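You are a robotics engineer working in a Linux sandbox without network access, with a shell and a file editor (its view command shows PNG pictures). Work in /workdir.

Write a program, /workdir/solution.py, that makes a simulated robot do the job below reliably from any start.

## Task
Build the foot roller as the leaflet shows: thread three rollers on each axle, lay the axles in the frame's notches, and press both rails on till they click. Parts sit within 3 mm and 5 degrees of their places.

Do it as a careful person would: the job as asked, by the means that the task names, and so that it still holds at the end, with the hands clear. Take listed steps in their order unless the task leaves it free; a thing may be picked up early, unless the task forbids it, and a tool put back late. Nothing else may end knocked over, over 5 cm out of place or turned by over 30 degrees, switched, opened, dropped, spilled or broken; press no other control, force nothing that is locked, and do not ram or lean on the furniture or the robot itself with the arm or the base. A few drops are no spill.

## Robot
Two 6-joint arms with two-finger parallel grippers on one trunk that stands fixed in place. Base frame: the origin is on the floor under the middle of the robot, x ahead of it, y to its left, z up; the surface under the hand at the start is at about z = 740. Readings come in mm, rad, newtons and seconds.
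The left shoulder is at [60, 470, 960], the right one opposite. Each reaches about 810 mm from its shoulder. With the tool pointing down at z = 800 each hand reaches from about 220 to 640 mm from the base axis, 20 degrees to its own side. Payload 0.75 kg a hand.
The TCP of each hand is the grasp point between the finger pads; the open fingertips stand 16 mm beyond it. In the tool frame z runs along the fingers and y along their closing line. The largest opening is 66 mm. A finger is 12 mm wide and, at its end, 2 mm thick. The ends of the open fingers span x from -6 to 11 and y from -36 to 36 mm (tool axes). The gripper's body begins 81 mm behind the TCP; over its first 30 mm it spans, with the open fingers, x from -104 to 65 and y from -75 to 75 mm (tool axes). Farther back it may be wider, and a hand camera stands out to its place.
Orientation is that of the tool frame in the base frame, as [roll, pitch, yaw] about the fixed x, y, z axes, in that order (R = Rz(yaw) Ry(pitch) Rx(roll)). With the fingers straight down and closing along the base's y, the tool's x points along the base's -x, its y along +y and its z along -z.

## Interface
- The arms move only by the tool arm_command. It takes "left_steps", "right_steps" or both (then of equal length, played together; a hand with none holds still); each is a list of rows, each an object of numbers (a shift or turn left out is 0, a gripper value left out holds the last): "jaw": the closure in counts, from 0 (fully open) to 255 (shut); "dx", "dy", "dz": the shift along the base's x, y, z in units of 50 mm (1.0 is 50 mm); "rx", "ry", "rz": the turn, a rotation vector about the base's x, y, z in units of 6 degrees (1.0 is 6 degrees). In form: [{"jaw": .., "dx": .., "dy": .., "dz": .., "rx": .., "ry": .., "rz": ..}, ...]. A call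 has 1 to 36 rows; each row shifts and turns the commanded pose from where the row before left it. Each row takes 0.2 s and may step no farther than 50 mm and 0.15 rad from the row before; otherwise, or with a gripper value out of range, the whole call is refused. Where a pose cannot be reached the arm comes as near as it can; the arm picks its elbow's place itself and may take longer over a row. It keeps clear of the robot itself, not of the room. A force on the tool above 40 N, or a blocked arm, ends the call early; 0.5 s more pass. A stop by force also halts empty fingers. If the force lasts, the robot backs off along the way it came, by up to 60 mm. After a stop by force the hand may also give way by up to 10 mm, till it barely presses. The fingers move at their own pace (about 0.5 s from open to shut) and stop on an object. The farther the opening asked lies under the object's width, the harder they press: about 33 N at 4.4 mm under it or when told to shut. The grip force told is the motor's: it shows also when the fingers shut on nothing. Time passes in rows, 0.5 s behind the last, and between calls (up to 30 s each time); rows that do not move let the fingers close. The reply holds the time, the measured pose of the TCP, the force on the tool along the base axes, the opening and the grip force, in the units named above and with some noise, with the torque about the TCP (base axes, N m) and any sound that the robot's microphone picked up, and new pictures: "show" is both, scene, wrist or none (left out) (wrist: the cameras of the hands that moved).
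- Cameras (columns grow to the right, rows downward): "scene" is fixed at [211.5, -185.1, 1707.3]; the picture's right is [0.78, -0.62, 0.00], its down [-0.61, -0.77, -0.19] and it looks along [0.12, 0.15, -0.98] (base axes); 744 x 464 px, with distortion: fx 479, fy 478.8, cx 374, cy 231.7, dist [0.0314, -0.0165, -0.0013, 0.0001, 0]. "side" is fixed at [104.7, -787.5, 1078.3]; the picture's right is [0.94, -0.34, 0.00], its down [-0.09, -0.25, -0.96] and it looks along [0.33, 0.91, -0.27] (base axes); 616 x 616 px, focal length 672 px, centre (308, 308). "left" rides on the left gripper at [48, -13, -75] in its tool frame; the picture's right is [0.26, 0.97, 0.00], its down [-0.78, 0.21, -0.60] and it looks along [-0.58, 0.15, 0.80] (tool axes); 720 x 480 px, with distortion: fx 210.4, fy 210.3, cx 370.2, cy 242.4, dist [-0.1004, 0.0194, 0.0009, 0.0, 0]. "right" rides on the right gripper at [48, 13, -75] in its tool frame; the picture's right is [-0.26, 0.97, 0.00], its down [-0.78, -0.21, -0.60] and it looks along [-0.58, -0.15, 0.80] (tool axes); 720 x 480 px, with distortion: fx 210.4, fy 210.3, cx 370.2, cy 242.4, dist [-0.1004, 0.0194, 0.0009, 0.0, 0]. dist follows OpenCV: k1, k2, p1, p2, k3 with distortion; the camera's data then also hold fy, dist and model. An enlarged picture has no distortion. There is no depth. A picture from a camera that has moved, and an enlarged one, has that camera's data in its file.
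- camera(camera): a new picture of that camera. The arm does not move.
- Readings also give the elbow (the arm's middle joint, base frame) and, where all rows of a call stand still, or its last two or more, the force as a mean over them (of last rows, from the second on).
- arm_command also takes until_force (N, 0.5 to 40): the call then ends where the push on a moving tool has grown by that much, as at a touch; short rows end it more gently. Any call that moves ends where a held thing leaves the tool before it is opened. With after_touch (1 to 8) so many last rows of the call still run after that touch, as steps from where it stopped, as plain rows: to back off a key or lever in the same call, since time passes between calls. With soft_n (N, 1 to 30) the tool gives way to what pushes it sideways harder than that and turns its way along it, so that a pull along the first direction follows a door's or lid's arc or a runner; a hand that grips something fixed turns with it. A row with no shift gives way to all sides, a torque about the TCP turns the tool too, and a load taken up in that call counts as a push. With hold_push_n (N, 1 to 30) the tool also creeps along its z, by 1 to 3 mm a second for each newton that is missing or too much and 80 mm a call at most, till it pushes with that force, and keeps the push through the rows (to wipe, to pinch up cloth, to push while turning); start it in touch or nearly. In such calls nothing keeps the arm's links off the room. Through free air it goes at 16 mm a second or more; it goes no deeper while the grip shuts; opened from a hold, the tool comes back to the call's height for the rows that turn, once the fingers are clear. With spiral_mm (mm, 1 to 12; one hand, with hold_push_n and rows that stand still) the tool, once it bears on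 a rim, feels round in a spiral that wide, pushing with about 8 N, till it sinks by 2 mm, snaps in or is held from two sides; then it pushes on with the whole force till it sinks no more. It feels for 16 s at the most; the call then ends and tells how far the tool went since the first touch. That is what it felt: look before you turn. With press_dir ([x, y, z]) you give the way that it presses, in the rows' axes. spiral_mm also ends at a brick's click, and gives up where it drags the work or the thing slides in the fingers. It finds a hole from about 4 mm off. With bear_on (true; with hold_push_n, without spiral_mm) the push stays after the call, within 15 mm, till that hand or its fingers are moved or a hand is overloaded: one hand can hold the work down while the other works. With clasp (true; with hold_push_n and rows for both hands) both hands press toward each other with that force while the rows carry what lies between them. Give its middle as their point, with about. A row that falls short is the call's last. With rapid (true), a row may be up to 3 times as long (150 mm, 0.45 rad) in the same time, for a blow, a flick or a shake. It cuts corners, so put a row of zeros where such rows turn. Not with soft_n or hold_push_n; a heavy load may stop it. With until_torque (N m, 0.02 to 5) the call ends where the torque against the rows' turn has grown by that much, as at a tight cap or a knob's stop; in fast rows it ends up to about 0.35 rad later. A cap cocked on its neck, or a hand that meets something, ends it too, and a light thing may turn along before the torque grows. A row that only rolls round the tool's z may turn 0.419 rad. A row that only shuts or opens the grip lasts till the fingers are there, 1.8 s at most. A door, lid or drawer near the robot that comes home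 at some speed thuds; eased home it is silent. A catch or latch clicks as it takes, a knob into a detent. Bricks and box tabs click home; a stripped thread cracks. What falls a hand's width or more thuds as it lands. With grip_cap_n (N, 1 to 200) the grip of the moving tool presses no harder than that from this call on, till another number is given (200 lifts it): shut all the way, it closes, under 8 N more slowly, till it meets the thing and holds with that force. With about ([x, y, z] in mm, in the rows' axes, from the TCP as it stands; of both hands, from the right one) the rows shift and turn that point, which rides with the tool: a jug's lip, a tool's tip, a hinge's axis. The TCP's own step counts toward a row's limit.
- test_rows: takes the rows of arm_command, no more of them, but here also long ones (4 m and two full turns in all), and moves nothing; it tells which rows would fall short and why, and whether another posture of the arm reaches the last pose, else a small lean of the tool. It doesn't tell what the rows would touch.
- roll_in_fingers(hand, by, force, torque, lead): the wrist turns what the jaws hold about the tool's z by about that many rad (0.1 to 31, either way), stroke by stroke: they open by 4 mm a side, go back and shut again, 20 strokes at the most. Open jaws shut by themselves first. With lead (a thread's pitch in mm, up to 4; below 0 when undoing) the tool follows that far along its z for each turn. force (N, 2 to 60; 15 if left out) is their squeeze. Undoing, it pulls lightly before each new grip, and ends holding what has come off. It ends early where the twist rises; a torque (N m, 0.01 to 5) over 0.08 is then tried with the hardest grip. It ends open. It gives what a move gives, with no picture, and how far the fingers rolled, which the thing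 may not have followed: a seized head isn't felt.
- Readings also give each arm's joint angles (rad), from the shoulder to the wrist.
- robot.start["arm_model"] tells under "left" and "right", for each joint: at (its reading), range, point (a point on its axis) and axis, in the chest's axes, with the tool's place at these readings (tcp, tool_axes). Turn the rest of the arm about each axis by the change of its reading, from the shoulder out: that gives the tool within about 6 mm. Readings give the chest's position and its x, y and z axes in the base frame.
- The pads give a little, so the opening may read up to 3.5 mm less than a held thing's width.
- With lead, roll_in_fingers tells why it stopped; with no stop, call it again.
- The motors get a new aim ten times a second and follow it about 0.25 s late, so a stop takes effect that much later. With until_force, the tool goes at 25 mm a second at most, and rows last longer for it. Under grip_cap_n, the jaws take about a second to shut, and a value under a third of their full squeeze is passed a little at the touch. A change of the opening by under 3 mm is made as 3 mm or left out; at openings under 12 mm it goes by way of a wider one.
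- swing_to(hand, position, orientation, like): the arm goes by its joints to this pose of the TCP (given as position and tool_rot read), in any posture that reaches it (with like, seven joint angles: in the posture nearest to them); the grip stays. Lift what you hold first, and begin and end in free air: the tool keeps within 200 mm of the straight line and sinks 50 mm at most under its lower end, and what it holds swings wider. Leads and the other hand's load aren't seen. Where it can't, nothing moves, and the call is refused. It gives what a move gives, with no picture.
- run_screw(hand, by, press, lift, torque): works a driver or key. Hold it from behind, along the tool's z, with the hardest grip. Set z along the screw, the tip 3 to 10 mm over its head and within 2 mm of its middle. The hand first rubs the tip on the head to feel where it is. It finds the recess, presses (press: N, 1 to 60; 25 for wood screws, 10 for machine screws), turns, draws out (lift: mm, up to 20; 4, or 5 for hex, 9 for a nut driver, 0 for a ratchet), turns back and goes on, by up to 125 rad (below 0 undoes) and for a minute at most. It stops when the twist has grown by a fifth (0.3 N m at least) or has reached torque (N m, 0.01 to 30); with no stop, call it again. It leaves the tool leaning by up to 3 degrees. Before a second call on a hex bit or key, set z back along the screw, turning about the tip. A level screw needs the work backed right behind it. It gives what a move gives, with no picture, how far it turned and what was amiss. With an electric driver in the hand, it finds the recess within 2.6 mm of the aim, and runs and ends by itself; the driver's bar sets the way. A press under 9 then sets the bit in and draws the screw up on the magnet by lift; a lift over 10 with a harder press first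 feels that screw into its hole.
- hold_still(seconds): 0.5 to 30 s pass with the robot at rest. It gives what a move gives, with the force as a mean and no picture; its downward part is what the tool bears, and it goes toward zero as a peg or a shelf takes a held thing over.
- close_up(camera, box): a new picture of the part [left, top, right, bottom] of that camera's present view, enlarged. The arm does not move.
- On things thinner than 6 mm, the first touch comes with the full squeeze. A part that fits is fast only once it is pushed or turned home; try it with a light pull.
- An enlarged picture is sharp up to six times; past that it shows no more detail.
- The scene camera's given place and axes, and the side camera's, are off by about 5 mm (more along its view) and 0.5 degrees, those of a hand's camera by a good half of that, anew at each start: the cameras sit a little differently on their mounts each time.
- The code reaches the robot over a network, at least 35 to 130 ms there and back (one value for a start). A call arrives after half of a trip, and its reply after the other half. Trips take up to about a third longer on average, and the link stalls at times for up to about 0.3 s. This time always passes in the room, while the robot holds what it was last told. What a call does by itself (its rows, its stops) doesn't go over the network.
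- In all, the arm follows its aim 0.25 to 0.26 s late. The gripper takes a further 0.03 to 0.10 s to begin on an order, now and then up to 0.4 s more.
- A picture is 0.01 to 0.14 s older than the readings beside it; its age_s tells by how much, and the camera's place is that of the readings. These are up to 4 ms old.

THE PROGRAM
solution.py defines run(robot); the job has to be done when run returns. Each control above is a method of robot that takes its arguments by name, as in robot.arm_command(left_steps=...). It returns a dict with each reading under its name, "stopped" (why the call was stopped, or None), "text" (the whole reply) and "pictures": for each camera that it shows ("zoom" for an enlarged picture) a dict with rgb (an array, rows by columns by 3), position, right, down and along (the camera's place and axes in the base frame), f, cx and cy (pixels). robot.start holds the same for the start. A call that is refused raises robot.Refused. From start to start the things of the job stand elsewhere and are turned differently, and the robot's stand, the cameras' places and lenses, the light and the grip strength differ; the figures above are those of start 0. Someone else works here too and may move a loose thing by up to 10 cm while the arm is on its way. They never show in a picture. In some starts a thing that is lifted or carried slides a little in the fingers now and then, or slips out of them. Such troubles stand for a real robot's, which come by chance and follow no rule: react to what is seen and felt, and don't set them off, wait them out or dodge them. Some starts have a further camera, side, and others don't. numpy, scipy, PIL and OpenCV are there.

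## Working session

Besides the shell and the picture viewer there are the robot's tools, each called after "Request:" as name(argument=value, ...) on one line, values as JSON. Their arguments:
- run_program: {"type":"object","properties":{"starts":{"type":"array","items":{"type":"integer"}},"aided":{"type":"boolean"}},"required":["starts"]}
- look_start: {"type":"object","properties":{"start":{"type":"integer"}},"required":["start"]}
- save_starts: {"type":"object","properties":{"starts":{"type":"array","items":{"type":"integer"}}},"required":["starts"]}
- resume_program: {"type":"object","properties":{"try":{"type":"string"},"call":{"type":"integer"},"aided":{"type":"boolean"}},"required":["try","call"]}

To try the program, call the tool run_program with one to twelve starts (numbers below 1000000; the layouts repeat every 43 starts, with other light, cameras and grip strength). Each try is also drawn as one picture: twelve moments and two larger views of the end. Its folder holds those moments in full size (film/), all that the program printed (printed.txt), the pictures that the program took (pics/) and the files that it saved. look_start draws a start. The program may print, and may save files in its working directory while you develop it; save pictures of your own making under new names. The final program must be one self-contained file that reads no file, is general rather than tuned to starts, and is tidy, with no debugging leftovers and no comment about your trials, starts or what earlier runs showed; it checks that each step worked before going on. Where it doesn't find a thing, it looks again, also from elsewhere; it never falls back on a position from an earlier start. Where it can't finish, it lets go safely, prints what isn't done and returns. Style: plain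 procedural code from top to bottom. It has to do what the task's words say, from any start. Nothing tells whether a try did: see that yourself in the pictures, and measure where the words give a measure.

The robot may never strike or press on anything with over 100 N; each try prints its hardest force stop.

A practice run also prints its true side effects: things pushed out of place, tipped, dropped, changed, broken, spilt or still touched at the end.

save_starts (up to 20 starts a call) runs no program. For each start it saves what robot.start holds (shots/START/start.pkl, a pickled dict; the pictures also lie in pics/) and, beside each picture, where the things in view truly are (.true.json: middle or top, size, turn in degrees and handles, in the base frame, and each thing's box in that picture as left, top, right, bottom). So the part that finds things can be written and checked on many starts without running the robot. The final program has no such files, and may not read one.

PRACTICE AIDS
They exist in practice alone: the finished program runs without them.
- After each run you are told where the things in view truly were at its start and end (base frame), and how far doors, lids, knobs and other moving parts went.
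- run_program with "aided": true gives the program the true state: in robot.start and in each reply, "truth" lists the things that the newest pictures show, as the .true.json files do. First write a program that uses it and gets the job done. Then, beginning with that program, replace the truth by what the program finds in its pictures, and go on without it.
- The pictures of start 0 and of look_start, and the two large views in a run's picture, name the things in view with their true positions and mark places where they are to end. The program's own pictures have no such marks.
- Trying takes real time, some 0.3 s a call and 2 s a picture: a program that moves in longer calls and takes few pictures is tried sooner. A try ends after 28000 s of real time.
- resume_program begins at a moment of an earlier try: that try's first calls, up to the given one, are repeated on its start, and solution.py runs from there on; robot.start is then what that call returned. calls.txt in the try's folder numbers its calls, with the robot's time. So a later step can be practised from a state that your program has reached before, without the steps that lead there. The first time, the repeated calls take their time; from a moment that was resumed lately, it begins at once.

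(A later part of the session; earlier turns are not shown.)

```bash
cd /workdir && cat src/a_base.py src/b_arm.py src/c_see.py
```

```text
"""Builds the foot roller with two arms.

Lengths are in mm and turns in degrees, except joint angles (rad). A pose is a 4 x 4 matrix.
One Kalman filter holds the errors of the arms and cameras and the poses of all parts. Each
picture updates it by laying the outlines of the modelled parts on the picture's edges.
"""
import itertools

import cv2
import numpy as np
from scipy.spatial import ConvexHull

HANDS = ('left', 'right')
TABLE = 740.0
ROWS = (('ribbed', 'knobbly', 'ribbed'), ('knobbly', 'smooth', 'knobbly'), ('ribbed', 'knobbly', 'ribbed'))  # as on the leaflet
W = {}


class Trouble(Exception):
    """A step did not come out as planned."""


# ---------------------------------------------------------------- poses

def pose(p=(0, 0, 0), turn=(0, 0, 0)):
    T = np.eye(4)
    T[:3, :3] = cv2.Rodrigues(np.radians(np.array(turn, float)))[0]
    T[:3, 3] = p
    return T


def rx(angle):
    return pose(turn=(angle, 0, 0))


def ry(angle):
    return pose(turn=(0, angle, 0))


def rz(angle):
    return pose(turn=(0, 0, angle))


def twist(T):
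    R = T[:3, :3]
    axis = np.array([R[2, 1] - R[1, 2], R[0, 2] - R[2, 0], R[1, 0] - R[0, 1]]) / 2
    sine = np.linalg.norm(axis) + 1e-12
    return np.r_[T[:3, 3], axis / sine * np.degrees(np.arctan2(sine, (np.trace(R) - 1) / 2))]


def inv(T):
    return np.linalg.inv(T)


def apply(T, points):
    return np.asarray(points) @ T[:3, :3].T + T[:3, 3]


def raised(T, height):
    return pose((0, 0, height)) @ T


def backed(T, distance):
    return T @ pose((0, 0, -distance))


def heading(T):
    return np.degrees(np.arctan2(T[1, 0], T[0, 0]))


def level(T):
    """A long thing's pose with its roll about its own axis taken out."""
    return pose(T[:3, 3]) @ rz(heading(T)) @ ry(-np.degrees(np.arcsin(T[2, 0])))


def wrapped(angle, period=360):
    return (angle + period / 2) % period - period / 2


DOWN = ry(180)


# ---------------------------------------------------------------- shapes

def features(rgb):
    """Two colour ratios and the brightness, as logarithms: steps in them do not depend on the light."""
    g = np.log(np.asarray(rgb, np.float32) + 12)
    return np.stack([g[..., 0] - g[..., 1], g[..., 2] - g[..., 1], 0.25 * g.mean(-1)], -1)


COLOURS = {'mat': (150, 170, 155), 'wood': (154, 129, 94), 'brown': (108, 81, 59), 'teal': (52, 130, 137),
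           'orange': (216, 120, 63), 'black': (56, 57, 58), 'steel': (138, 141, 142), 'unknown': (0, 0, 0)}
KINDS = list(COLOURS)
TINTS = features(list(COLOURS.values()))
BLACK, STEEL, UNKNOWN = map(KINDS.index, ('black', 'steel', 'unknown'))


def solid(corners, colour, rough=0.3):
    """A convex body; rough is how far its true outline may stray from the modelled one."""
    hull = ConvexHull(np.array(corners, float))
    corners, planes = hull.points, hull.equations
    edges = [(np.delete(face, k), i, j) for i, face in enumerate(hull.simplices)
             for k, j in enumerate(hull.neighbors[i]) if j > i and planes[i, :3] @ planes[j, :3] < 0.99999]
    middle = corners.mean(0)
    return dict(kind=KINDS.index(colour), rough=rough, planes=np.unique(planes.round(6), axis=0),
                ends=np.array([corners[ends] for ends, _, _ in edges]),
                faces=np.array([planes[[i, j]] for _, i, j in edges]),
                middle=middle, radius=np.linalg.norm(corners - middle, axis=1).max())


def box(xs, ys, zs, colour, rough=0.3):
    return solid(list(itertools.product(xs, ys, zs)), colour, rough)


def turned(profile, colour, rough=0.3, sides=24):
    """A body of revolution about x, from the (x, radius) pairs of one half."""
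    angles = np.arange(sides) * 2 * np.pi / sides
    return solid([(s * x, r * np.cos(a), r * np.sin(a)) for x, r in profile for s in (1, -1) for a in angles],
                 colour, rough)


BOTH = (1, -1)
ROLLER_LENGTH, ROLLER_HEIGHT, RIB_PITCH = 46.0, 28.0, 8.8
ROLLERS = {'ribbed': [turned([(23, 19.6)], 'wood', 0.8)],
           'knobbly': [turned([(23, 15.1), (20, 19)], 'teal', 0.8)],
           'smooth': [turned([(23, 16.8), (21, 18.7), (11, 19.9), (2, 20.4)], 'orange', 0.4)]}
AXLE = [turned([(80, 2.3), (77.5, 4)], 'steel', sides=16)]
RAILS = {roll: [solid(apply(rx(roll), [(s * x, t * y, z) for x, y, z in corners for s in BOTH for t in BOTH]), colour)
                for colour, corners in (('brown', ((100, 8, -7), (100, 8, 1.5))),
                                        ('black', ((99.5, 7.5, 1.5), (99.5, 7.5, 5), (98, 6, 7))))]
         for roll in (0, 90, -90, -180)}
FRAME = ([solid([(x, s * y, z) for x in (-100, 100) for y, z in ((71, 3), (87, 3), (87, 44), (75, 44), (71, 40))],
                'brown') for s in BOTH]
         + [box((s * 74, s * 98), (-71, 71), (3, 12), 'brown', 0.6) for s in BOTH])
RACK = ([box((-120, 124), (-100, 100), (0, 8), 'wood', 0.6), box((114, 124), (-100, 100), (8, 21), 'wood', 0.6)]
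        + [solid([(x, y + s * a, z) for x in (-120, 114) for a, z in ((6, 8), (18.5, 8), (18.5, 17.5))], 'wood', 0.8)
           for y in (-70, 0, 70) for s in BOTH])
STAND = ([box((-50, 50), (-56, 56), (0, 6), 'wood', 0.8)]
         + [box((s * 36, s * 50), (-56, 56), (6, 20), 'wood', 0.8) for s in BOTH])
TRUNK = [box((-200, 176), (-700, 700), (0, 838), 'unknown')]
FINGER_TIP = [(-0.8, 0, 15.8), (9.1, 0, 15.8), (-0.8, 1.8, 15.8), (9.1, 1.8, 15.8),
              (-18.3, 4.7, -34), (19.4, 4.7, -34), (-18.3, 22.3, -34), (19.4, 22.3, -34)]
FINGER_ROOT = [(x, y, z) for x, z in ((-17, -27), (17, -27), (29, -45), (29, -56), (-31, -52), (-20, -80), (20, -80))
               for y in (4.5, 28 if z < -30 else 21)]
FINGERS = {s: [solid(np.array(FINGER_TIP) * (1, s, 1), 'black', 0.2), solid(np.array(FINGER_ROOT) * (1, s, 1), 'unknown')]
           for s in BOTH}
PALM = [box((-20, 20), (-76, 76), (-75, -102), 'unknown'), box((-34, 65), (-34, 34), (-81, -112), 'unknown'),
        box((-110, -20), (-35, 35), (-88, -140), 'unknown'), box((-35, 35), (-35, 35), (-102, -230), 'unknown')]


# ---------------------------------------------------------------- arm model

JOINTS = [0, 1, 3, 4, 5, 6]
TOOL = ry(-90) @ DOWN
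ARM_ERRORS = np.r_[0.02, 0.02, 0.02, 0.05, 0.05, 0.05, 0.004, 0.008, 0.02, 0.02, 4, 4, 4]


def read_arm_model(start, hand):
    model = start['arm_model'][hand]
    points = np.array(model['point'])[JOINTS]
    upper = points[2] - points[1]
    return dict(shoulder=points[1] + start['chest position'], sense=np.sign(model['axis'][0][2]),
                upper=np.linalg.norm(upper), fore=np.linalg.norm(points[4] - points[2]),
                wrist=np.linalg.norm(model['tcp'] - points[4]), limits=np.array(model['range'])[JOINTS],
                crank=np.arctan2(np.hypot(*upper[:2]), upper[2]) - model['at'][1])


def linkage(hand, q):
    """The tool's pose and the joints' axes and places, for an arm without errors."""
    s, elbow = hand['sense'], hand['upper'] * np.array([np.sin(hand['crank']), 0, np.cos(hand['crank'])])
    links = ((hand['shoulder'], (0, 0, s), 0), ((0, 0, 0), (0, 1, 0), 0), (elbow, (0, 1, 0), -90),
             ((0, 0, 0), (s, 0, 0), 0), ((hand['fore'], 0, 0), (0, 1, 0), 0), ((0, 0, 0), (s, 0, 0), 0))
    T, axes, places = np.eye(4), [], []
    for (shift, axis, zero), angle in zip(links, np.degrees(q)):
        T = T @ pose(shift, np.multiply(axis, angle + zero))
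        axes.append(T[:3, :3] @ axis)
        places.append(T[:3, 3])
    return T @ pose((hand['wrist'], 0, 0)) @ TOOL, np.array(axes), np.array(places)


def inverse_linkage(hand, T):
    """Joint angles for a tool pose, elbow up and wrist bent down; out of reach, the elbow is straight."""
    a, b, s = hand['upper'], hand['fore'], hand['sense']
    x, y, z = T[:3, 3] - hand['wrist'] * T[:3, 2] - hand['shoulder']
    swing, span = np.arctan2(y, x), np.clip(np.linalg.norm((x, y, z)), 50, a + b - 1e-6)
    upper = np.arctan2(np.hypot(x, y), z) - np.arccos((a * a + span * span - b * b) / (2 * a * span))
    fore = upper + np.arccos((span * span - a * a - b * b) / (2 * a * b))
    M = (rz(np.degrees(swing)) @ ry(np.degrees(fore) - 90))[:3, :3].T @ T[:3, :3] @ TOOL[:3, :3].T
    return np.array([s * swing, upper - hand['crank'], fore - upper + hand['crank'], s * np.arctan2(M[1, 0], -M[2, 0]),
                     np.arccos(np.clip(M[0, 0], -1, 1)), s * np.arctan2(M[0, 1], M[0, 2])])


def weight_torques(hand, q):
    """What gravity puts on each joint (N m), from rough link masses."""
    T, axes, places = linkage(hand, q)
    masses = ((0.8, (places[1] + places[2]) / 2, 2), (1.0, (places[2] + places[4]) / 2, 3),
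              (0.9, 0.55 * places[4] + 0.45 * T[:3, 3], 6), (hand['load'], T[:3, 3], 6))
    torques = np.zeros(6)
    for mass, centre, joints in masses:
        lever = centre - places
        torques[:joints] += 0.0098 * mass * (lever[:, 0] * axes[:, 1] - lever[:, 1] * axes[:, 0])[:joints]
    return torques


def joint_errors(hand, q):
    """How far the true joint angles lie from the read ones: a zero error each, and flex under the weight."""
    errors = W['x'][hand['errors']]
    return errors[:6] + np.r_[0, errors[6:10], 0] * weight_torques(hand, q)


def joints_for(hand, T):
    """The joint readings at which the tool truly has this pose."""
    drift = W['x'][hand['at']]
    q = inverse_linkage(hand, pose(-W['x'][hand['errors']][10:]) @ T @ inv(pose(drift[:3], drift[3:])))
    return q - joint_errors(hand, q - W['x'][hand['errors']][:6])


# ---------------------------------------------------------------- the filter

def add_unknowns(spread):
    n = len(W['x'])
    W['x'] = np.pad(W['x'], (0, len(spread)))
    W['P'] = np.pad(W['P'], (0, len(spread)))
    W['P'][n:, n:] = np.diag(np.square(spread))
    return slice(n, n + len(spread))


def add_body(name, shape, T, spread, on=None, **more):
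    """A body has a pose T on another body or in the room, and six unknowns that correct it."""
    body = dict(at=add_unknowns(spread), name=name, shape=shape, T=T, on=on, lost=False, strayed=False, misses=[],
                tally=np.zeros(2), **more)
    W['bodies'].append(body)
    return body


def put(body, T, spread, on=None):
    """Forgets what was known of a body's pose and sets it anew."""
    at = body['at']
    body.update(T=T, on=on)
    W['x'][at] = 0
    W['P'][at, :] = W['P'][:, at] = 0
    W['P'][at, at] = np.diag(np.square(spread))


def loosen(body, spread, pivot=(0, 0, 0)):
    """Allows for a body having shifted along its own axes, and turned about a point of it."""
    lever = np.eye(6)
    lever[:3, 3:] = np.radians(np.cross(np.eye(3), pivot))
    W['P'][body['at'], body['at']] += lever * np.square(spread) @ lever.T


def place(body):
    """A body's estimated pose in the room."""
    error = W['x'][body['at']]
    T = body['T'] @ pose(error[:3], error[3:])
    return T if body['on'] is None else place(body['on']) @ T


def rides_on(body, other):
    return body is other or (body['on'] is not None and rides_on(body['on'], other))


def riders(body):
    """A body and all that rides on it."""
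    return [other for other in W['bodies'] if rides_on(other, body)]


def lose(body):
    """Marks a body as one to be looked for, and notes where it was missed."""
    if body['on'] not in W['hands']:
        body['misses'].append(place(body)[:2, 3])
    put(body, place(body), np.ones(6))
    body['strayed'] = True
    for rider in riders(body):
        rider['lost'] = True


def between(a, b):
    """The pose of b in the axes of a."""
    return inv(place(a)) @ place(b)


def sensitivity(body):
    """How the unknowns move a body: its shift at the room's origin, and its turn in rad."""
    S = np.zeros((6, len(W['x']))) if body['on'] is None else sensitivity(body['on'])
    T = place(body)
    spin = np.radians(T[:3, :3])
    S[:, body['at']] = np.block([[T[:3, :3], np.cross(T[:3, 3], spin.T).T], [np.zeros((3, 3)), spin]])
    if 'errors' in body:
        joints = np.vstack([np.cross(body['places'], body['axes']).T, body['axes'].T])
        S[:, body['errors']] = np.hstack([joints, (joints * weight_torques(body, body['q']))[:, 1:5], np.eye(6)[:, :3]])
    return S


def set_arms():
    """Poses the arms and fingers by their last readings and the errors known so far."""
    for hand in W['hands']:
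        shift = W['x'][hand['errors']][10:]
        T, hand['axes'], places = linkage(hand, hand['q'] + joint_errors(hand, hand['q']))
        hand['T'], hand['places'] = pose(shift) @ T, places + shift
        for side, finger in zip(BOTH, hand['fingers']):
            finger['T'] = pose((0, side * hand['gap'] / 2, 0))


def camera_pose(picture):
    T = np.eye(4)
    u, _, v = np.linalg.svd(np.transpose([picture['right'], picture['down'], picture['along']]))
    T[:3, :3], T[:3, 3] = u @ v, picture['position']
    return T


def read_pose(reply, name):
    roll, pitch, yaw = np.degrees(reply[name + '_tool_rot'])
    return pose(reply[name + '_position']) @ rz(yaw) @ ry(pitch) @ rx(roll)


def read_joints(reply, hand):
    """The tool's pose is read more finely than the joints, so their angles are reckoned back from it."""
    coarse = np.array(reply[hand['name'] + '_joint angles'])[JOINTS]
    fine = inverse_linkage(hand, read_pose(reply, hand['name']))
    return fine if np.abs(fine - coarse).max() < 0.03 else coarse


DRIFT = np.array([0.7, 0.7, 0.7, 0.15, 0.15, 0.15])


def set_up(robot):
    start = robot.start
    W.clear()
    W.update(robot=robot, x=np.zeros(0), P=np.zeros((0, 0)), bodies=[], hands=[], photos={}, clicks=0,
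             setbacks=0, dice=np.random.default_rng(0))
    for name in HANDS:
        hand = add_body(name, PALM, np.eye(4), DRIFT, load=0.0, held=None, watching=False, calibrated=False,
                        gap=start[name + '_finger_gap'], errors=add_unknowns(ARM_ERRORS), **read_arm_model(start, name))
        hand['q'] = read_joints(start, hand)
        start_afresh(hand)
        picture = start['pictures'][name]
        hand['camera'] = add_body(name, [], inv(read_pose(start, name)) @ camera_pose(picture),
                                  (3, 3, 3, 0.3, 0.3, 0.3), hand, lens=picture)
        hand['fingers'] = [add_body('finger', FINGERS[side], np.eye(4), (0.1, 0.2, 0.1, 0.1, 0.1, 0.1), hand)
                           for side in BOTH]
        W['hands'].append(hand)
    picture = start['pictures']['scene']
    W['scene'] = add_body('scene', [], camera_pose(picture), (5, 5, 10, 0.5, 0.5, 0.5), lens=picture)
    set_arms()


# ---------------------------------------------------------------- fitting outlines to pictures

def project(picture, points):
    """Pixels of points given in the camera's axes."""
    depth = np.maximum(points[..., 2], 1e-3)
    x, y = points[..., 0] / depth, points[..., 1] / depth
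    if picture.get('dist') is not None:
        k1, k2, p1, p2, k3 = picture['dist']
        r = x * x + y * y
        s = 1 + k1 * r + k2 * r ** 2 + k3 * r ** 3
        x, y = x * s + 2 * p1 * x * y + p2 * (r + 2 * x * x), y * s + p1 * (r + 2 * y * y) + 2 * p2 * x * y
    return np.stack([x * picture['f'] + picture['cx'], y * picture.get('fy', picture['f']) + picture['cy']], -1) - 0.5


def in_picture(picture, points):
    pixels, size = project(picture, points), np.array(picture['rgb'].shape[1::-1])
    return ((points[..., 2] > 10) & (np.hypot(points[..., 0], points[..., 1]) < 2.2 * points[..., 2])
            & (pixels > 4).all(-1) & (pixels < size - 5).all(-1))


def arm_links(hand):
    """Boxes round the upper arm and the forearm."""
    ends = hand['places'][[1, 2, 4]]
    return [solid([end + 42 * np.array(corner) for end in ends[i:i + 2] for corner in itertools.product(BOTH, repeat=3)],
                  'unknown') for i in (0, 1)]


def scenery(camera):
    """Everything that can stand in a camera's view, as (pose, shape)."""
    own = camera['on']
    return ([(place(body), body['shape']) for body in W['bodies'] if body is not own and not body['lost']]
            + [(np.eye(4), arm_links(hand)) for hand in W['hands'] if hand is not own])


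def first_hits(eye, points, shapes):
    """For the ray to each point: at what part of the way it first meets a body, and that body's kind."""
    rays = points - eye
    units = rays / np.linalg.norm(rays, axis=1)[:, None]
    first, kinds = np.full(len(points), np.inf), np.zeros(len(points), int)
    for T, shape in shapes:
        origin, local = T[:3, :3].T @ (eye - T[:3, 3]), units @ T[:3, :3]
        for part in shape:
            middle = part['middle'] - origin
            i = np.nonzero(middle @ middle - (local @ middle) ** 2 < part['radius'] ** 2)[0]
            if len(i):
                slope = rays[i] @ T[:3, :3] @ part['planes'][:, :3].T
                t = -(part['planes'] @ np.r_[origin, 1]) / np.where(np.abs(slope) < 1e-9, 1e-9, slope)
                enter, leave = np.where(slope < 0, t, 0).max(1), np.where(slope >= 0, t, np.inf).min(1)
                hit = (enter < leave) & (enter < first[i])
                first[i[hit]], kinds[i[hit]] = enter[hit], part['kind']
    return first, kinds


def silhouette(part, eye, spacing):
    """Points round a convex part as seen from the eye, spacing rad apart, with their outward normals."""
    facing = part['faces'] @ np.r_[eye, 1] > 0
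    a, b = part['ends'][facing[:, 0] != facing[:, 1]].transpose(1, 0, 2)
    normals = np.cross(a - eye, b - eye)
    areas = np.linalg.norm(normals, axis=1)
    normals *= (np.sign(normals @ (eye - part['middle'])) / (areas + 1e-9))[:, None]
    marks = np.r_[0, np.cumsum(np.arctan2(areas, ((a - eye) * (b - eye)).sum(1)))]
    stops = np.arange(spacing / 2, marks[-1], spacing)
    i = np.searchsorted(marks, stops) - 1
    return a[i] + (b[i] - a[i]) * ((stops - marks[i]) / np.diff(marks)[i])[:, None], normals[i]


def outlines(picture, camera, bodies):
    """The visible outline points of the bodies: pixel, normal, expected colour step and how the unknowns move it."""
    C = place(camera)
    eye, to_camera, found = C[:3, 3], inv(C), []
    for number, body in enumerate(bodies):
        T = place(body)
        for part in body['shape']:
            if part['kind'] != UNKNOWN:
                points, normals = silhouette(part, apply(inv(T), eye), 6 / picture['f'])
                labels = np.tile([number, part['kind'], part['rough']], (len(points), 1))
                found.append(np.hstack([apply(T, points), normals @ T[:3, :3].T, labels]))
    found = np.vstack(found)
    found = found[in_picture(picture, apply(to_camera, found[:, :3]))]
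    if not len(found):
        return dict(owner=[])
    points, normals, kind = found[:, :3], found[:, 3:6], found[:, 7].astype(int)
    distance = np.linalg.norm(points - eye, axis=1)
    aside = normals * (2.5 * distance / picture['f'])[:, None]
    hits, kinds = first_hits(eye, np.vstack([points - 0.2 * aside, points + aside]), scenery(camera))
    (inner, outer), (own, behind) = np.split(hits, 2), np.split(kinds, 2)
    shown = (inner > 1 - 6 / distance) & (outer > 1 - 3 / distance) & (own == kind) & (behind != kind) & (behind != UNKNOWN)
    points, normals, owner = points[shown], normals[shown], found[shown, 6].astype(int)
    local = apply(to_camera, points)
    pixels = project(picture, local)
    slopes = np.stack([100 * (project(picture, local + 0.01 * to_camera[:3, k]) - pixels) for k in range(3)], -1)
    across = np.einsum('nij,nj->ni', slopes, np.cross(normals, points - eye))[:, ::-1] * (1, -1)
    across *= np.sign(np.einsum('ni,nij,nj->n', across, slopes, normals))[:, None] / np.linalg.norm(across, axis=1)[:, None]
    pull = np.einsum('ni,nij->nj', across, slopes)
    moves = np.array([sensitivity(body) for body in bodies]) - sensitivity(camera)
    return dict(owner=owner, pixels=pixels, across=across, step=(TINTS[kind] - TINTS[behind])[shown],
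                shiny=((kind == STEEL) | (behind == STEEL))[shown],
                jacobian=np.einsum('ni,nij->nj', np.hstack([pull, np.cross(points, pull)]), moves[owner]),
                blur=np.hypot(0.7, found[shown, 8] * np.linalg.norm(pull, axis=1)))


def edges_across(picture, outline, reach):
    """Along each outline point's normal: where colour steps of the expected kind lie, and how clear they are."""
    weights = np.where(outline['shiny'][:, None], (1, 1, 0.35), 1)  # steel may look bright or dark
    across, step = outline['across'], outline['step'] * weights
    offsets = np.arange(-reach - 3, reach + 4)
    grid = (outline['pixels'][:, None, None] + offsets[:, None, None] * across[:, None, None]
            + np.array([-2, 0, 2])[:, None] * (across[:, ::-1] * (1, -1))[:, None, None])
    grid = grid.astype(np.float32).reshape(len(across), -1, 2)
    line = cv2.remap(picture['features'], grid[..., 0], grid[..., 1], cv2.INTER_LINEAR, borderMode=cv2.BORDER_REPLICATE)
    line = line.reshape(len(across), len(offsets), 3, 3).mean(2) * weights[:, None]
    change = (line[:, :-4] + line[:, 1:-3] - line[:, 3:-1] - line[:, 4:]) / 2
    size = np.linalg.norm(step, axis=1)[:, None]
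    along = (change * step[:, None]).sum(2) / size
    likeness = np.clip((along / (np.linalg.norm(change, axis=2) + 1e-6) - 0.5) / 0.35, 0, 1)
    strength = np.minimum(along / size * likeness / 0.6, 1)[:, 1:-1]
    before, here, after = along[:, :-2], along[:, 1:-1], along[:, 2:]
    exact = offsets[3:-3] + np.clip(0.5 * (before - after) / np.minimum(before - 2 * here + after, -1e-6), -0.5, 0.5)
    bias = 0.3 * np.tanh(step[:, 2:] / 0.1)
    return exact - bias, np.where((here > before) & (here >= after) & (strength > 0.3), strength, 0)


def adopt(x):
    W['x'] = x
    set_arms()


def fit(picture, camera, bodies, start=None):
    """Draws the outlines onto the edges, from far to near. Gives the filter's new state and, for each
    body, how many of its outline points show and how many of them lie on an edge."""
    prior, root = W['x'].copy(), np.linalg.cholesky(W['P'])
    z = np.zeros(len(prior)) if start is None else start.copy()
    for wide, narrow in ((1, 0.4), (0.4, 0.12), (0.12, 0.02), (0.02, 0)):
        adopt(prior + root @ z)
        outline = outlines(picture, camera, bodies)
        adopt(prior)
        if len(outline['owner']) < 5:
            return dict(x=prior, P=W['P'], tally=np.zeros((len(bodies), 2)))
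        J = outline['jacobian'] @ root
        doubt = np.minimum(np.linalg.norm(J, axis=1), 25)
        offsets, clear = edges_across(picture, outline, int(3 * np.hypot(outline['blur'], wide * doubt).max()) + 1)
        step = np.zeros(len(z))
        for share in np.linspace(wide, narrow, 8):
            width = np.hypot(outline['blur'], share * doubt)
            miss = offsets - (J @ step)[:, None]
            odds = clear * np.exp(-0.5 * (miss / width[:, None]) ** 2)
            weight = 1 / (odds.sum(1) + 0.15) / (6 * width ** 2)
            normal = (J.T * weight * odds.sum(1)) @ J + np.eye(len(z))
            step += np.linalg.solve(normal, J.T @ (weight * (odds * miss).sum(1)) - z - step)
        z += step
    matched = (clear * np.exp(-0.5 * (miss / (1.5 * width[:, None])) ** 2)).max(1) > 0.3
    W['last'] = (outline, matched, offsets[np.arange(len(miss)), odds.argmax(1)] - J @ step, z)  # DEV
    P = root @ np.linalg.solve(normal, root.T)
    return dict(x=prior + root @ z, P=(P + P.T) / 2,
                tally=np.c_[np.bincount(outline['owner'], None, len(bodies)), np.bincount(outline['owner'], matched, len(bodies))])
```

```bash
cd /workdir && cat src/d_move.py src/e_look.py src/f_plan.py
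```

```text
# ---------------------------------------------------------------- moving

FRICTION = np.array([2.2, 6.5, 3, 2, 3, 2]) * 1e-3
FRICTION_BY_LOAD = 1e-3
SAG = np.array([0, 3, 3, 10, 10, 0]) * 1e-3


def listen(reply):
    W['clicks'] += any(word in str(reply.get('heard')) for word in ('snap', 'click'))
    return reply


def take_readings(reply):
    """Follows the arms. The farther one has moved, the less its last drift tells about its present one."""
    for hand in W['hands']:
        q = read_joints(reply, hand)
        change = np.abs(q - hand['q']).max()
        keep = np.exp(-change / 0.5) * (0.9 if change > 0.001 else 1)
        at = hand['at']
        W['x'][at] *= keep
        W['P'][at, :] *= keep
        W['P'][:, at] *= keep
        loosen(hand, DRIFT * np.sqrt(1 - keep ** 2))
        hand.update(q=q, gap=reply[hand['name'] + '_finger_gap'])
        hand['force'] = np.array(reply[hand['name'] + '_ft_force'])  # DEV
    set_arms()
    W['photos'].clear()
    dev_held(reply)  # DEV


def command(hand, rows, **options):
    """Plays rows, and checks that the arm was not stopped and that nothing has left the fingers."""
    reply = listen(W['robot'].arm_command(**{hand['name'] + '_steps': rows}, **options))
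    take_readings(reply)
    if reply['stopped']:
        start_afresh(hand)
    for holder in W['hands']:
        thing = holder['held']
        if thing and holder['gap'] < thing['width'] - 5:
            holder.update(held=None, load=0.0)
            lose(thing)
            set_gap(holder, thing['width'] + 10)
            raise Trouble(f"the {thing['name']} slipped out of the fingers")
    if reply['stopped']:
        raise Trouble(reply['stopped'])


def jaw(gap):
    return {'jaw': int(np.clip(round((66.1 - gap) * 255 / 66.1), 0, 255))}


def set_gap(hand, gap):
    """Opens the fingers that wide, or shuts them for a gap of 0."""
    command(hand, [jaw(gap), {}])


def give(hand, q, way):
    """How far the joints rest from their command after moving that way: by friction, and sagging under the weight."""
    torques = weight_torques(hand, q)
    return way * (FRICTION + FRICTION_BY_LOAD * np.abs(torques)) - SAG * torques


def start_afresh(hand):
    """At the start and after a stop, the commanded pose is the measured one."""
    hand.update(aim=linkage(hand, hand['q'])[0], rest=hand['q'], way=np.zeros(6), lead=-give(hand, hand['q'], 0))


def drive(hand, path, gap=None, **options):
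    """Leads the joints through these readings, making up for their give, and learns from where they come to rest."""
    rows, before, way, T = [], hand['rest'], hand['way'], hand['aim']
    for q in path:
        moving = np.abs(q - before) > 0.0006
        way, before = np.where(moving, np.sign(q - before), way), np.where(moving, q, before)
        ahead = linkage(hand, before + hand['lead'] + give(hand, q, way))[0]
        step = np.r_[(ahead - T)[:3, 3] / 50, twist(ahead @ inv(T))[3:] / 6]
        parts = int(max(np.linalg.norm(step[:3]), np.linalg.norm(step[3:]) / 1.4)) + 1
        rows += [dict(zip(('dx', 'dy', 'dz', 'rx', 'ry', 'rz'), (step / parts).tolist()))] * parts
        T = ahead
    rows.append({})
    if gap is not None:
        rows[0] = dict(rows[0], **jaw(gap))
    dev_drive(hand, path, T, way, len(rows))  # DEV
    hand['aim'] = T
    for first in range(0, len(rows), 36):
        command(hand, rows[first:first + 36], **options)
    hand.update(way=way, rest=hand['q'], lead=hand['lead'] + 0.7 * np.clip(before - hand['q'], -0.04, 0.04))
    dev_driven(hand)  # DEV


def bearing(hand, point):
    return np.degrees(np.arctan2(*(point - hand['shoulder'])[1::-1]))


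def attitude(hand, T):
    """A tool pose as the wrist's place on the plan, the tool's height, its turn, its sideways lean and its forward lean."""
    M, wrist = (T @ DOWN)[:3, :3], backed(T, hand['wrist'])[:3, 3]
    turn, lean, pitch = np.degrees([np.arctan2(-M[0, 1], M[1, 1]), np.arcsin(M[2, 1]), np.arctan2(-M[2, 0], M[2, 2])])
    ahead = bearing(hand, wrist)
    return np.r_[wrist[:2], T[2, 3], ahead + wrapped(turn - ahead), lean, pitch]


def tool_pose(hand, a):
    R = rz(a[3]) @ rx(a[4]) @ ry(a[5]) @ DOWN
    return pose(a[:3] + hand['wrist'] * R[:3, 2] * (1, 1, 0)) @ R


def move(hand, goal, speed=150, **options):
    """Takes the tool to a pose, starting and ending gently. The wrist goes straight, and a held thing stays level."""
    a, b = attitude(hand, place(hand)), attitude(hand, goal)
    length = max(np.linalg.norm((b - a)[:3]), 4 * np.linalg.norm((b - a)[3:]))
    count = int(length / (0.2 * speed) + np.sqrt(length) / 4) + 1
    shares = np.arange(1, count + 1) / count
    shares = 0.3 * shares + 0.35 * (1 - np.cos(np.pi * shares))
    drive(hand, [joints_for(hand, tool_pose(hand, a + share * (b - a))) for share in shares], **options)
    if np.linalg.norm((place(hand) - goal)[:3, 3]) > 45:
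        start_afresh(hand)
        raise Trouble(f"the {hand['name']} hand did not get where it was sent")


def settle(hand, goal, within=1.0, tries=5):
    """Corrects the tool's pose till it is near enough; its height matters less than its place on the plan."""
    blocked, lead = 0, hand['lead']
    for _ in range(tries):
        error = np.r_[(goal - place(hand))[:3, 3], twist(inv(place(hand)) @ goal)[3:]]
        if np.linalg.norm(error * (1, 1, 0.5, 1.2, 1.2, 1.2)) <= within:
            break
        blocked = blocked + 1 if np.linalg.norm(error[:3]) > 7 else 0
        if blocked > 2:
            hand['lead'] = lead
            raise Trouble(f"something is in the way of the {hand['name']} hand")
        drive(hand, [joints_for(hand, goal)])


TRAVEL_HEIGHT = TABLE + 118


def travel(hand, goal, speed=200, **options):
    """Goes to a pose above everything on the table, rising first if need be."""
    here = place(hand)
    if np.linalg.norm(attitude(hand, goal) - attitude(hand, here)) > 30:
        if here[2, 3] < TRAVEL_HEIGHT - 20:
            move(hand, raised(here, TRAVEL_HEIGHT - here[2, 3]), speed)
        if goal[2, 3] < TRAVEL_HEIGHT - 20:
            move(hand, raised(goal, TRAVEL_HEIGHT - goal[2, 3]), speed, **options)
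    move(hand, goal, speed, **options)


def other(hand):
    return W['hands'][hand is W['hands'][0]]


def park(hand):
    """Takes a hand out of the other's way and out of the scene camera's view."""
    pitch = attitude(hand, place(hand))[5] if hand['held'] else 0
    rest = tool_pose(hand, np.r_[hand['shoulder'] + (215, -20 * hand['sense'], -10), 0, 0, pitch])
    hand['watching'] = False
    if np.linalg.norm((place(hand) - rest)[:3, 3]) > 30:
        travel(hand, rest)


# ---------------------------------------------------------------- looking

def photo(camera, focus=None, radius=0):
    """A picture since the arms last moved, enlarged round a point of the room if one is given and in view."""
    name, lens, corners = camera['name'], camera['lens'], ()
    local = None if focus is None else apply(inv(place(camera)), focus)
    if local is not None and in_picture(lens, local):
        size = np.array(lens['rgb'].shape[1::-1])
        half = size * max(radius * lens['f'] / np.linalg.norm(local) / size[1], 1 / 12)
        if half[1] < 0.45 * size[1]:
            centre = np.clip(project(lens, local), half, size - half)
            corners = tuple(np.r_[centre - half, centre + half].round().astype(int).tolist())
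    if (name, corners) not in W['photos']:
        reply = W['robot'].close_up(camera=name, box=list(corners)) if corners else W['robot'].camera(camera=name)
        picture = listen(reply)['pictures']['zoom' if corners else name]
        W['photos'][name, corners] = dict(picture, features=cv2.GaussianBlur(features(picture['rgb']), (0, 0), 0.7))
    return W['photos'][name, corners]


def likeness(tally):
    """The share of outline points that lie on an edge; with few points it tends to a half."""
    shown, matched = np.reshape(tally, (-1, 2)).sum(0)
    return (matched + 3) / (shown + 6)


def look(camera, focus=None, radius=0, retries=0):
    """Updates the filter from a new picture, leaving out the bodies whose outline is not where it should be.
    A poor fit may be tried again from other starting values."""
    picture = photo(camera, focus, radius)
    bodies = [body for body in W['bodies'] if not body['lost'] and any(part['kind'] != UNKNOWN for part in body['shape'])]
    result = fit(picture, camera, bodies)
    for start in W['dice'].normal(size=(retries, len(W['x']))):
        if min(map(likeness, result['tally'])) < 0.42:
            result = max(result, fit(picture, camera, bodies, start), key=lambda option: likeness(option['tally']))
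    dev_after(picture, camera, bodies, *result['tally'].T)  # DEV
    for body, tally in zip(bodies, result['tally']):
        body['tally'] = tally
    sound = [body for body in bodies if likeness(body['tally']) > 0.3]
    if len(sound) < len(bodies):
        result = fit(picture, camera, sound)
    W['P'] = result['P']
    adopt(result['x'])


def astray(thing):
    """Whether the last picture showed something else where the thing should be; a few points are not enough to tell."""
    return likeness([body['tally'] for body in riders(thing)] + [(10, 5)]) < 0.36


def confirm(thing):
    if astray(thing) and thing['on'] not in W['hands']:
        lose(thing)
        raise Trouble(f"the {thing['name']} is no longer where it was")


# ---------------------------------------------------------------- planning

def surface_points(shape, spacing=6):
    """Points along the edges of a shape."""
    return np.vstack([np.linspace(a, b, int(np.linalg.norm(b - a) / spacing) + 2) for part in shape for a, b in part['ends']])


EITHER_WAY = (0, 180)
PALM_POINTS = surface_points(PALM, 12)
FINGER_POINTS = {side: surface_points(FINGERS[side], 5) for side in BOTH}


def gripper_points(gap):
    return np.vstack([PALM_POINTS] + [FINGER_POINTS[side] + (0, side * gap / 2, 0) for side in BOTH])


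def gripper_shapes(T, gap):
    return [(T, PALM)] + [(T @ pose((0, side * gap / 2, 0)), FINGERS[side]) for side in BOTH]


def clearance(points, shapes, enough=10):
    """About how far the points keep from the shapes, up to enough."""
    least = enough
    for T, shape in shapes:
        local = apply(inv(T), points)
        for part in shape:
            near = local[np.linalg.norm(local - part['middle'], axis=1) < part['radius'] + enough]
            if len(near):
                least = min(least, (near @ part['planes'][:, :3].T + part['planes'][:, 3]).max(1).min())
    return least


def things(*apart):
    """The things on the table, apart from some."""
    return [body for body in W['bodies']
            if not body['lost'] and not any(rides_on(body, other) for other in (*apart, *W['hands']))]


def obstacles(*apart):
    return [(place(body), body['shape']) for body in things(*apart)] + [(np.eye(4), TRUNK)]


def room_for(points, shapes):
    return min(points[:, 2].min() - TABLE, clearance(points[points[:, 2] < TABLE + 105], shapes))


def strain(hand, T):
    """How awkward a tool pose is for the arm, which is least steady when stretched; infinite beyond its reach."""
    q = joints_for(hand, T)
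    spare = np.array([hand['limits'][1, 1] - 0.025 - q[1], q[2] - hand['crank'] - 0.18, hand['limits'][2, 1] - 0.3 - q[2],
                      q[4] - 0.25, 2.0 - q[4], 2.8 - abs(q[5]), 2.0 - abs(q[3])])
    if spare.min() < 0:
        return np.inf
    return (0.03 / (spare + 0.04)).sum() + 12 * max(0.7 - spare[1], 0) ** 2 + 0.15 * abs(q[5]) + 4 * (1 + T[2, 2])


def grips(offsets, depth):
    """Tool poses on a thing that lies along its x axis, the fingertips going depth past that axis.
    Offsets along the thing come with a cost each."""
    return [(cost, pose((offset, 0, 0)) @ ry(pitch) @ rz(flip) @ DOWN @ pose((-4, 0, depth - 15.8)))
            for offset, cost in offsets for pitch in (0, 12, -12, 24, -24, 36, -36) for flip in EITHER_WAY]


FROM_ABOVE = (0, 12, -12, 24, -24, 36, -36)
FROM_SIDES = (25, -25, 38, -38, 50, -50, 62, -62)
# How each kind of thing is handled: its width and mass, the opening and the leans to take it, and those to pass it on.
ROLLER = dict(width=40, load=0.03, opening=54, leans=FROM_ABOVE, passing=FROM_SIDES, grips=grips([(0, 0)], 8))
BARE_AXLE = dict(width=8, load=0.06, opening=26, leans=(0, 15, -15), passing=FROM_SIDES, row=None,
                 grips=grips([(0, 0), (24, 0), (-24, 0)], 7))
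FULL_AXLE = dict(width=40, load=0.16, opening=52, leans=FROM_ABOVE, passing=FROM_SIDES,
                 grips=grips([(0, 0), (-34, 1.5), (34, 1.5), (-46, 2), (46, 2)], 8))
RAIL = dict(width=16, load=0.03, opening=34, leans=(0,), passing=(0,), roll=0,
            grips=grips([(0, 0), (27.5, 0), (-27.5, 0), (55, 0.7), (-55, 0.7), (85, 1.5), (-85, 1.5)], 1))
BY_THE_ENDS = [(1, rz(90) @ grip) for _, grip in grips([(0, 0)], 6)]


def cheapest(options):
    return sorted(options, key=lambda option: option['cost'])


def ways(thing, holds, spot, gap, leans=(0,), flips=(0,), apart=(), onward=(0, 0, 0), squeeze=0):
    """The workable ways for either hand to hold a thing that is at a spot, cheapest first. The thing may be flipped end
    for end, and be held from the side at one of the leans. The hand must be able to go onward by the given shift.
    With squeeze, the fingers go that much less deep and may nudge other things that far.
    After setbacks the costs are shuffled, so that other ways get their turn."""
    found, points, shapes = [], gripper_points(gap), obstacles(thing, *apart)
    free = [hand for hand in W['hands'] if hand['held'] in (None, thing)]
    for hand, (extra, grip), flip in itertools.product(free, holds, flips):
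        options = []
        for lean in leans:
            side = rz(flip) @ rx(lean) @ pose((0, 0, squeeze))
            T = spot @ side @ grip
            cost = strain(hand, T)
            if cost < np.inf:
                cost += extra + abs(lean) / 100 + 0.1 * strain(hand, raised(T, 80)) + 0.2 * strain(hand, pose(onward) @ T)
                room = room_for(apply(T, points), shapes)
                if cost < np.inf and room > 0.5 - 1.5 * squeeze:
                    cost += 3 / max(room, 0.5) + 3 * max(0.5 - room, 0) + W['dice'].random() * max(W['setbacks'] - 1, 0)
                    options.append(dict(cost=cost, hand=hand, grip=grip, side=side, tool=T, gap=gap))
        found += cheapest(options)[:1]
    return cheapest(found)


def takes(thing):
    """The way in which a thing is held already, or else ever tighter ways to take it from where it lies."""
    if thing['on'] in W['hands']:
        yield [dict(cost=0, hand=thing['on'], grip=thing['on']['grip'])]
        return
    spot, leans = level(place(thing)), thing['leans'] + (12, -12, 24, -24)
    yield ways(thing, thing['grips'], spot, thing['opening'], thing['leans'])
    yield ways(thing, thing['grips'], spot, thing['width'] + 8, leans)
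    if thing['name'] in ROLLERS:
        yield ways(thing, BY_THE_ENDS, spot, ROLLER_LENGTH + 16)
    yield ways(thing, thing['grips'], spot, thing['width'] + 6, leans, squeeze=3)


def meeting(firsts, seconds, width, leans):
    """The best way to pass a thing from the hand that takes it to the other one, which puts it down."""
    middle = sum(hand['shoulder'] for hand in W['hands']) / 2 * (1, 1, 0) + (0, 0, TRAVEL_HEIGHT + 5)
    spots = [pose(middle + (ahead, 0, 0)) @ rz(turn) for ahead in (270, 340) for turn in range(0, 360, 20)]
    given, taken = [np.array([[[way['cost'] + strain(way['hand'], T @ rx(sign * lean) @ way['grip']) for T in spots]
                               for lean in leans] for way in options]) for options, sign in ((firsts, 1), (seconds, -1))]
    costs, best, gap = given[:, None] + taken, dict(cost=np.inf), width + 22
    least = costs.min(3)
    for i, j, k in zip(*np.unravel_index(least.argsort(None), least.shape)):
        if least[i, j, k] + 1.5 >= best['cost']:
            break
        room = clearance(apply(rx(-leans[k]) @ seconds[j]['grip'], gripper_points(gap)),
                         gripper_shapes(rx(leans[k]) @ firsts[i]['grip'], gap), 30)
        if room > 10 and least[i, j, k] + 1 + 15 / room < best['cost']:
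            T = spots[costs[i, j, k].argmin()]
            best = dict(cost=least[i, j, k] + 1 + 15 / room, take=firsts[i], put=seconds[j], roll=2 * leans[k],
                        given=T @ rx(leans[k]), taken=T @ rx(-leans[k]))
    return best


def passes(thing, firsts, seconds, bound):
    """The best route by way of both hands, unless it cannot be cheaper than the bound. A rail that lies on its side
    or back is given a quarter turn as it is passed on."""
    best, roll = dict(cost=np.inf), thing.get('roll')
    leans = (-45 if roll > 0 else 45,) if roll else thing['passing']
    for giver in W['hands']:
        own = [way for way in firsts if way['hand'] is giver][:180 // len(leans)]
        others = [way for way in seconds if way['hand'] is not giver][:180 // len(leans)]
        if own and others and min(best['cost'], bound) > own[0]['cost'] + others[0]['cost'] + 4:
            best = cheapest([best, meeting(own, others, thing['width'], leans)])[0]
    return best


def route(thing, puts):
    """The cheapest route for a thing to one of the puts, by one hand or from hand to hand.
    Where there is none, the first leg of one: to any hold in the other hand."""
    routes = [dict(cost=np.inf)]
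    holds = cheapest(dict(cost=cost + 4, hand=hand, grip=grip, interim=True)
                     for hand in W['hands'] for cost, grip in thing['grips'] if puts and hand['held'] in (None, thing))
    for firsts in takes(thing):
        found = [dict(cost=take['cost'] + put['cost'], take=take, put=put) for take in firsts for put in puts
                 if take['hand'] is put['hand'] and np.array_equal(take['grip'], put['grip']) and not thing.get('roll')]
        found.append(passes(thing, firsts, puts, cheapest(routes + found)[0]['cost']))
        if cheapest(found)[0]['cost'] == np.inf:
            found.append(passes(thing, firsts, holds, cheapest(routes)[0]['cost']))
        routes = cheapest(routes + found)
        if routes[0]['cost'] < 16:
            break
    return dict(routes[0], thing=thing, puts=puts)


def first_choice(candidates):
    """Of things that would do, one that is in a hand, else those that have strayed and may be in the way, else all."""
    return ([thing for thing in candidates if thing['on'] in W['hands']]
            or [thing for thing in candidates if thing['strayed'] and W['setbacks'] < 4] or candidates)


def nearest(candidates, body):
    """Of the first choice, the thing nearest to a body; after setbacks, any."""
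    return min(first_choice(candidates),
               key=lambda thing: np.linalg.norm(between(body, thing)[:3, 3]) + 1000 * W['dice'].random() * (W['setbacks'] > 3))
```

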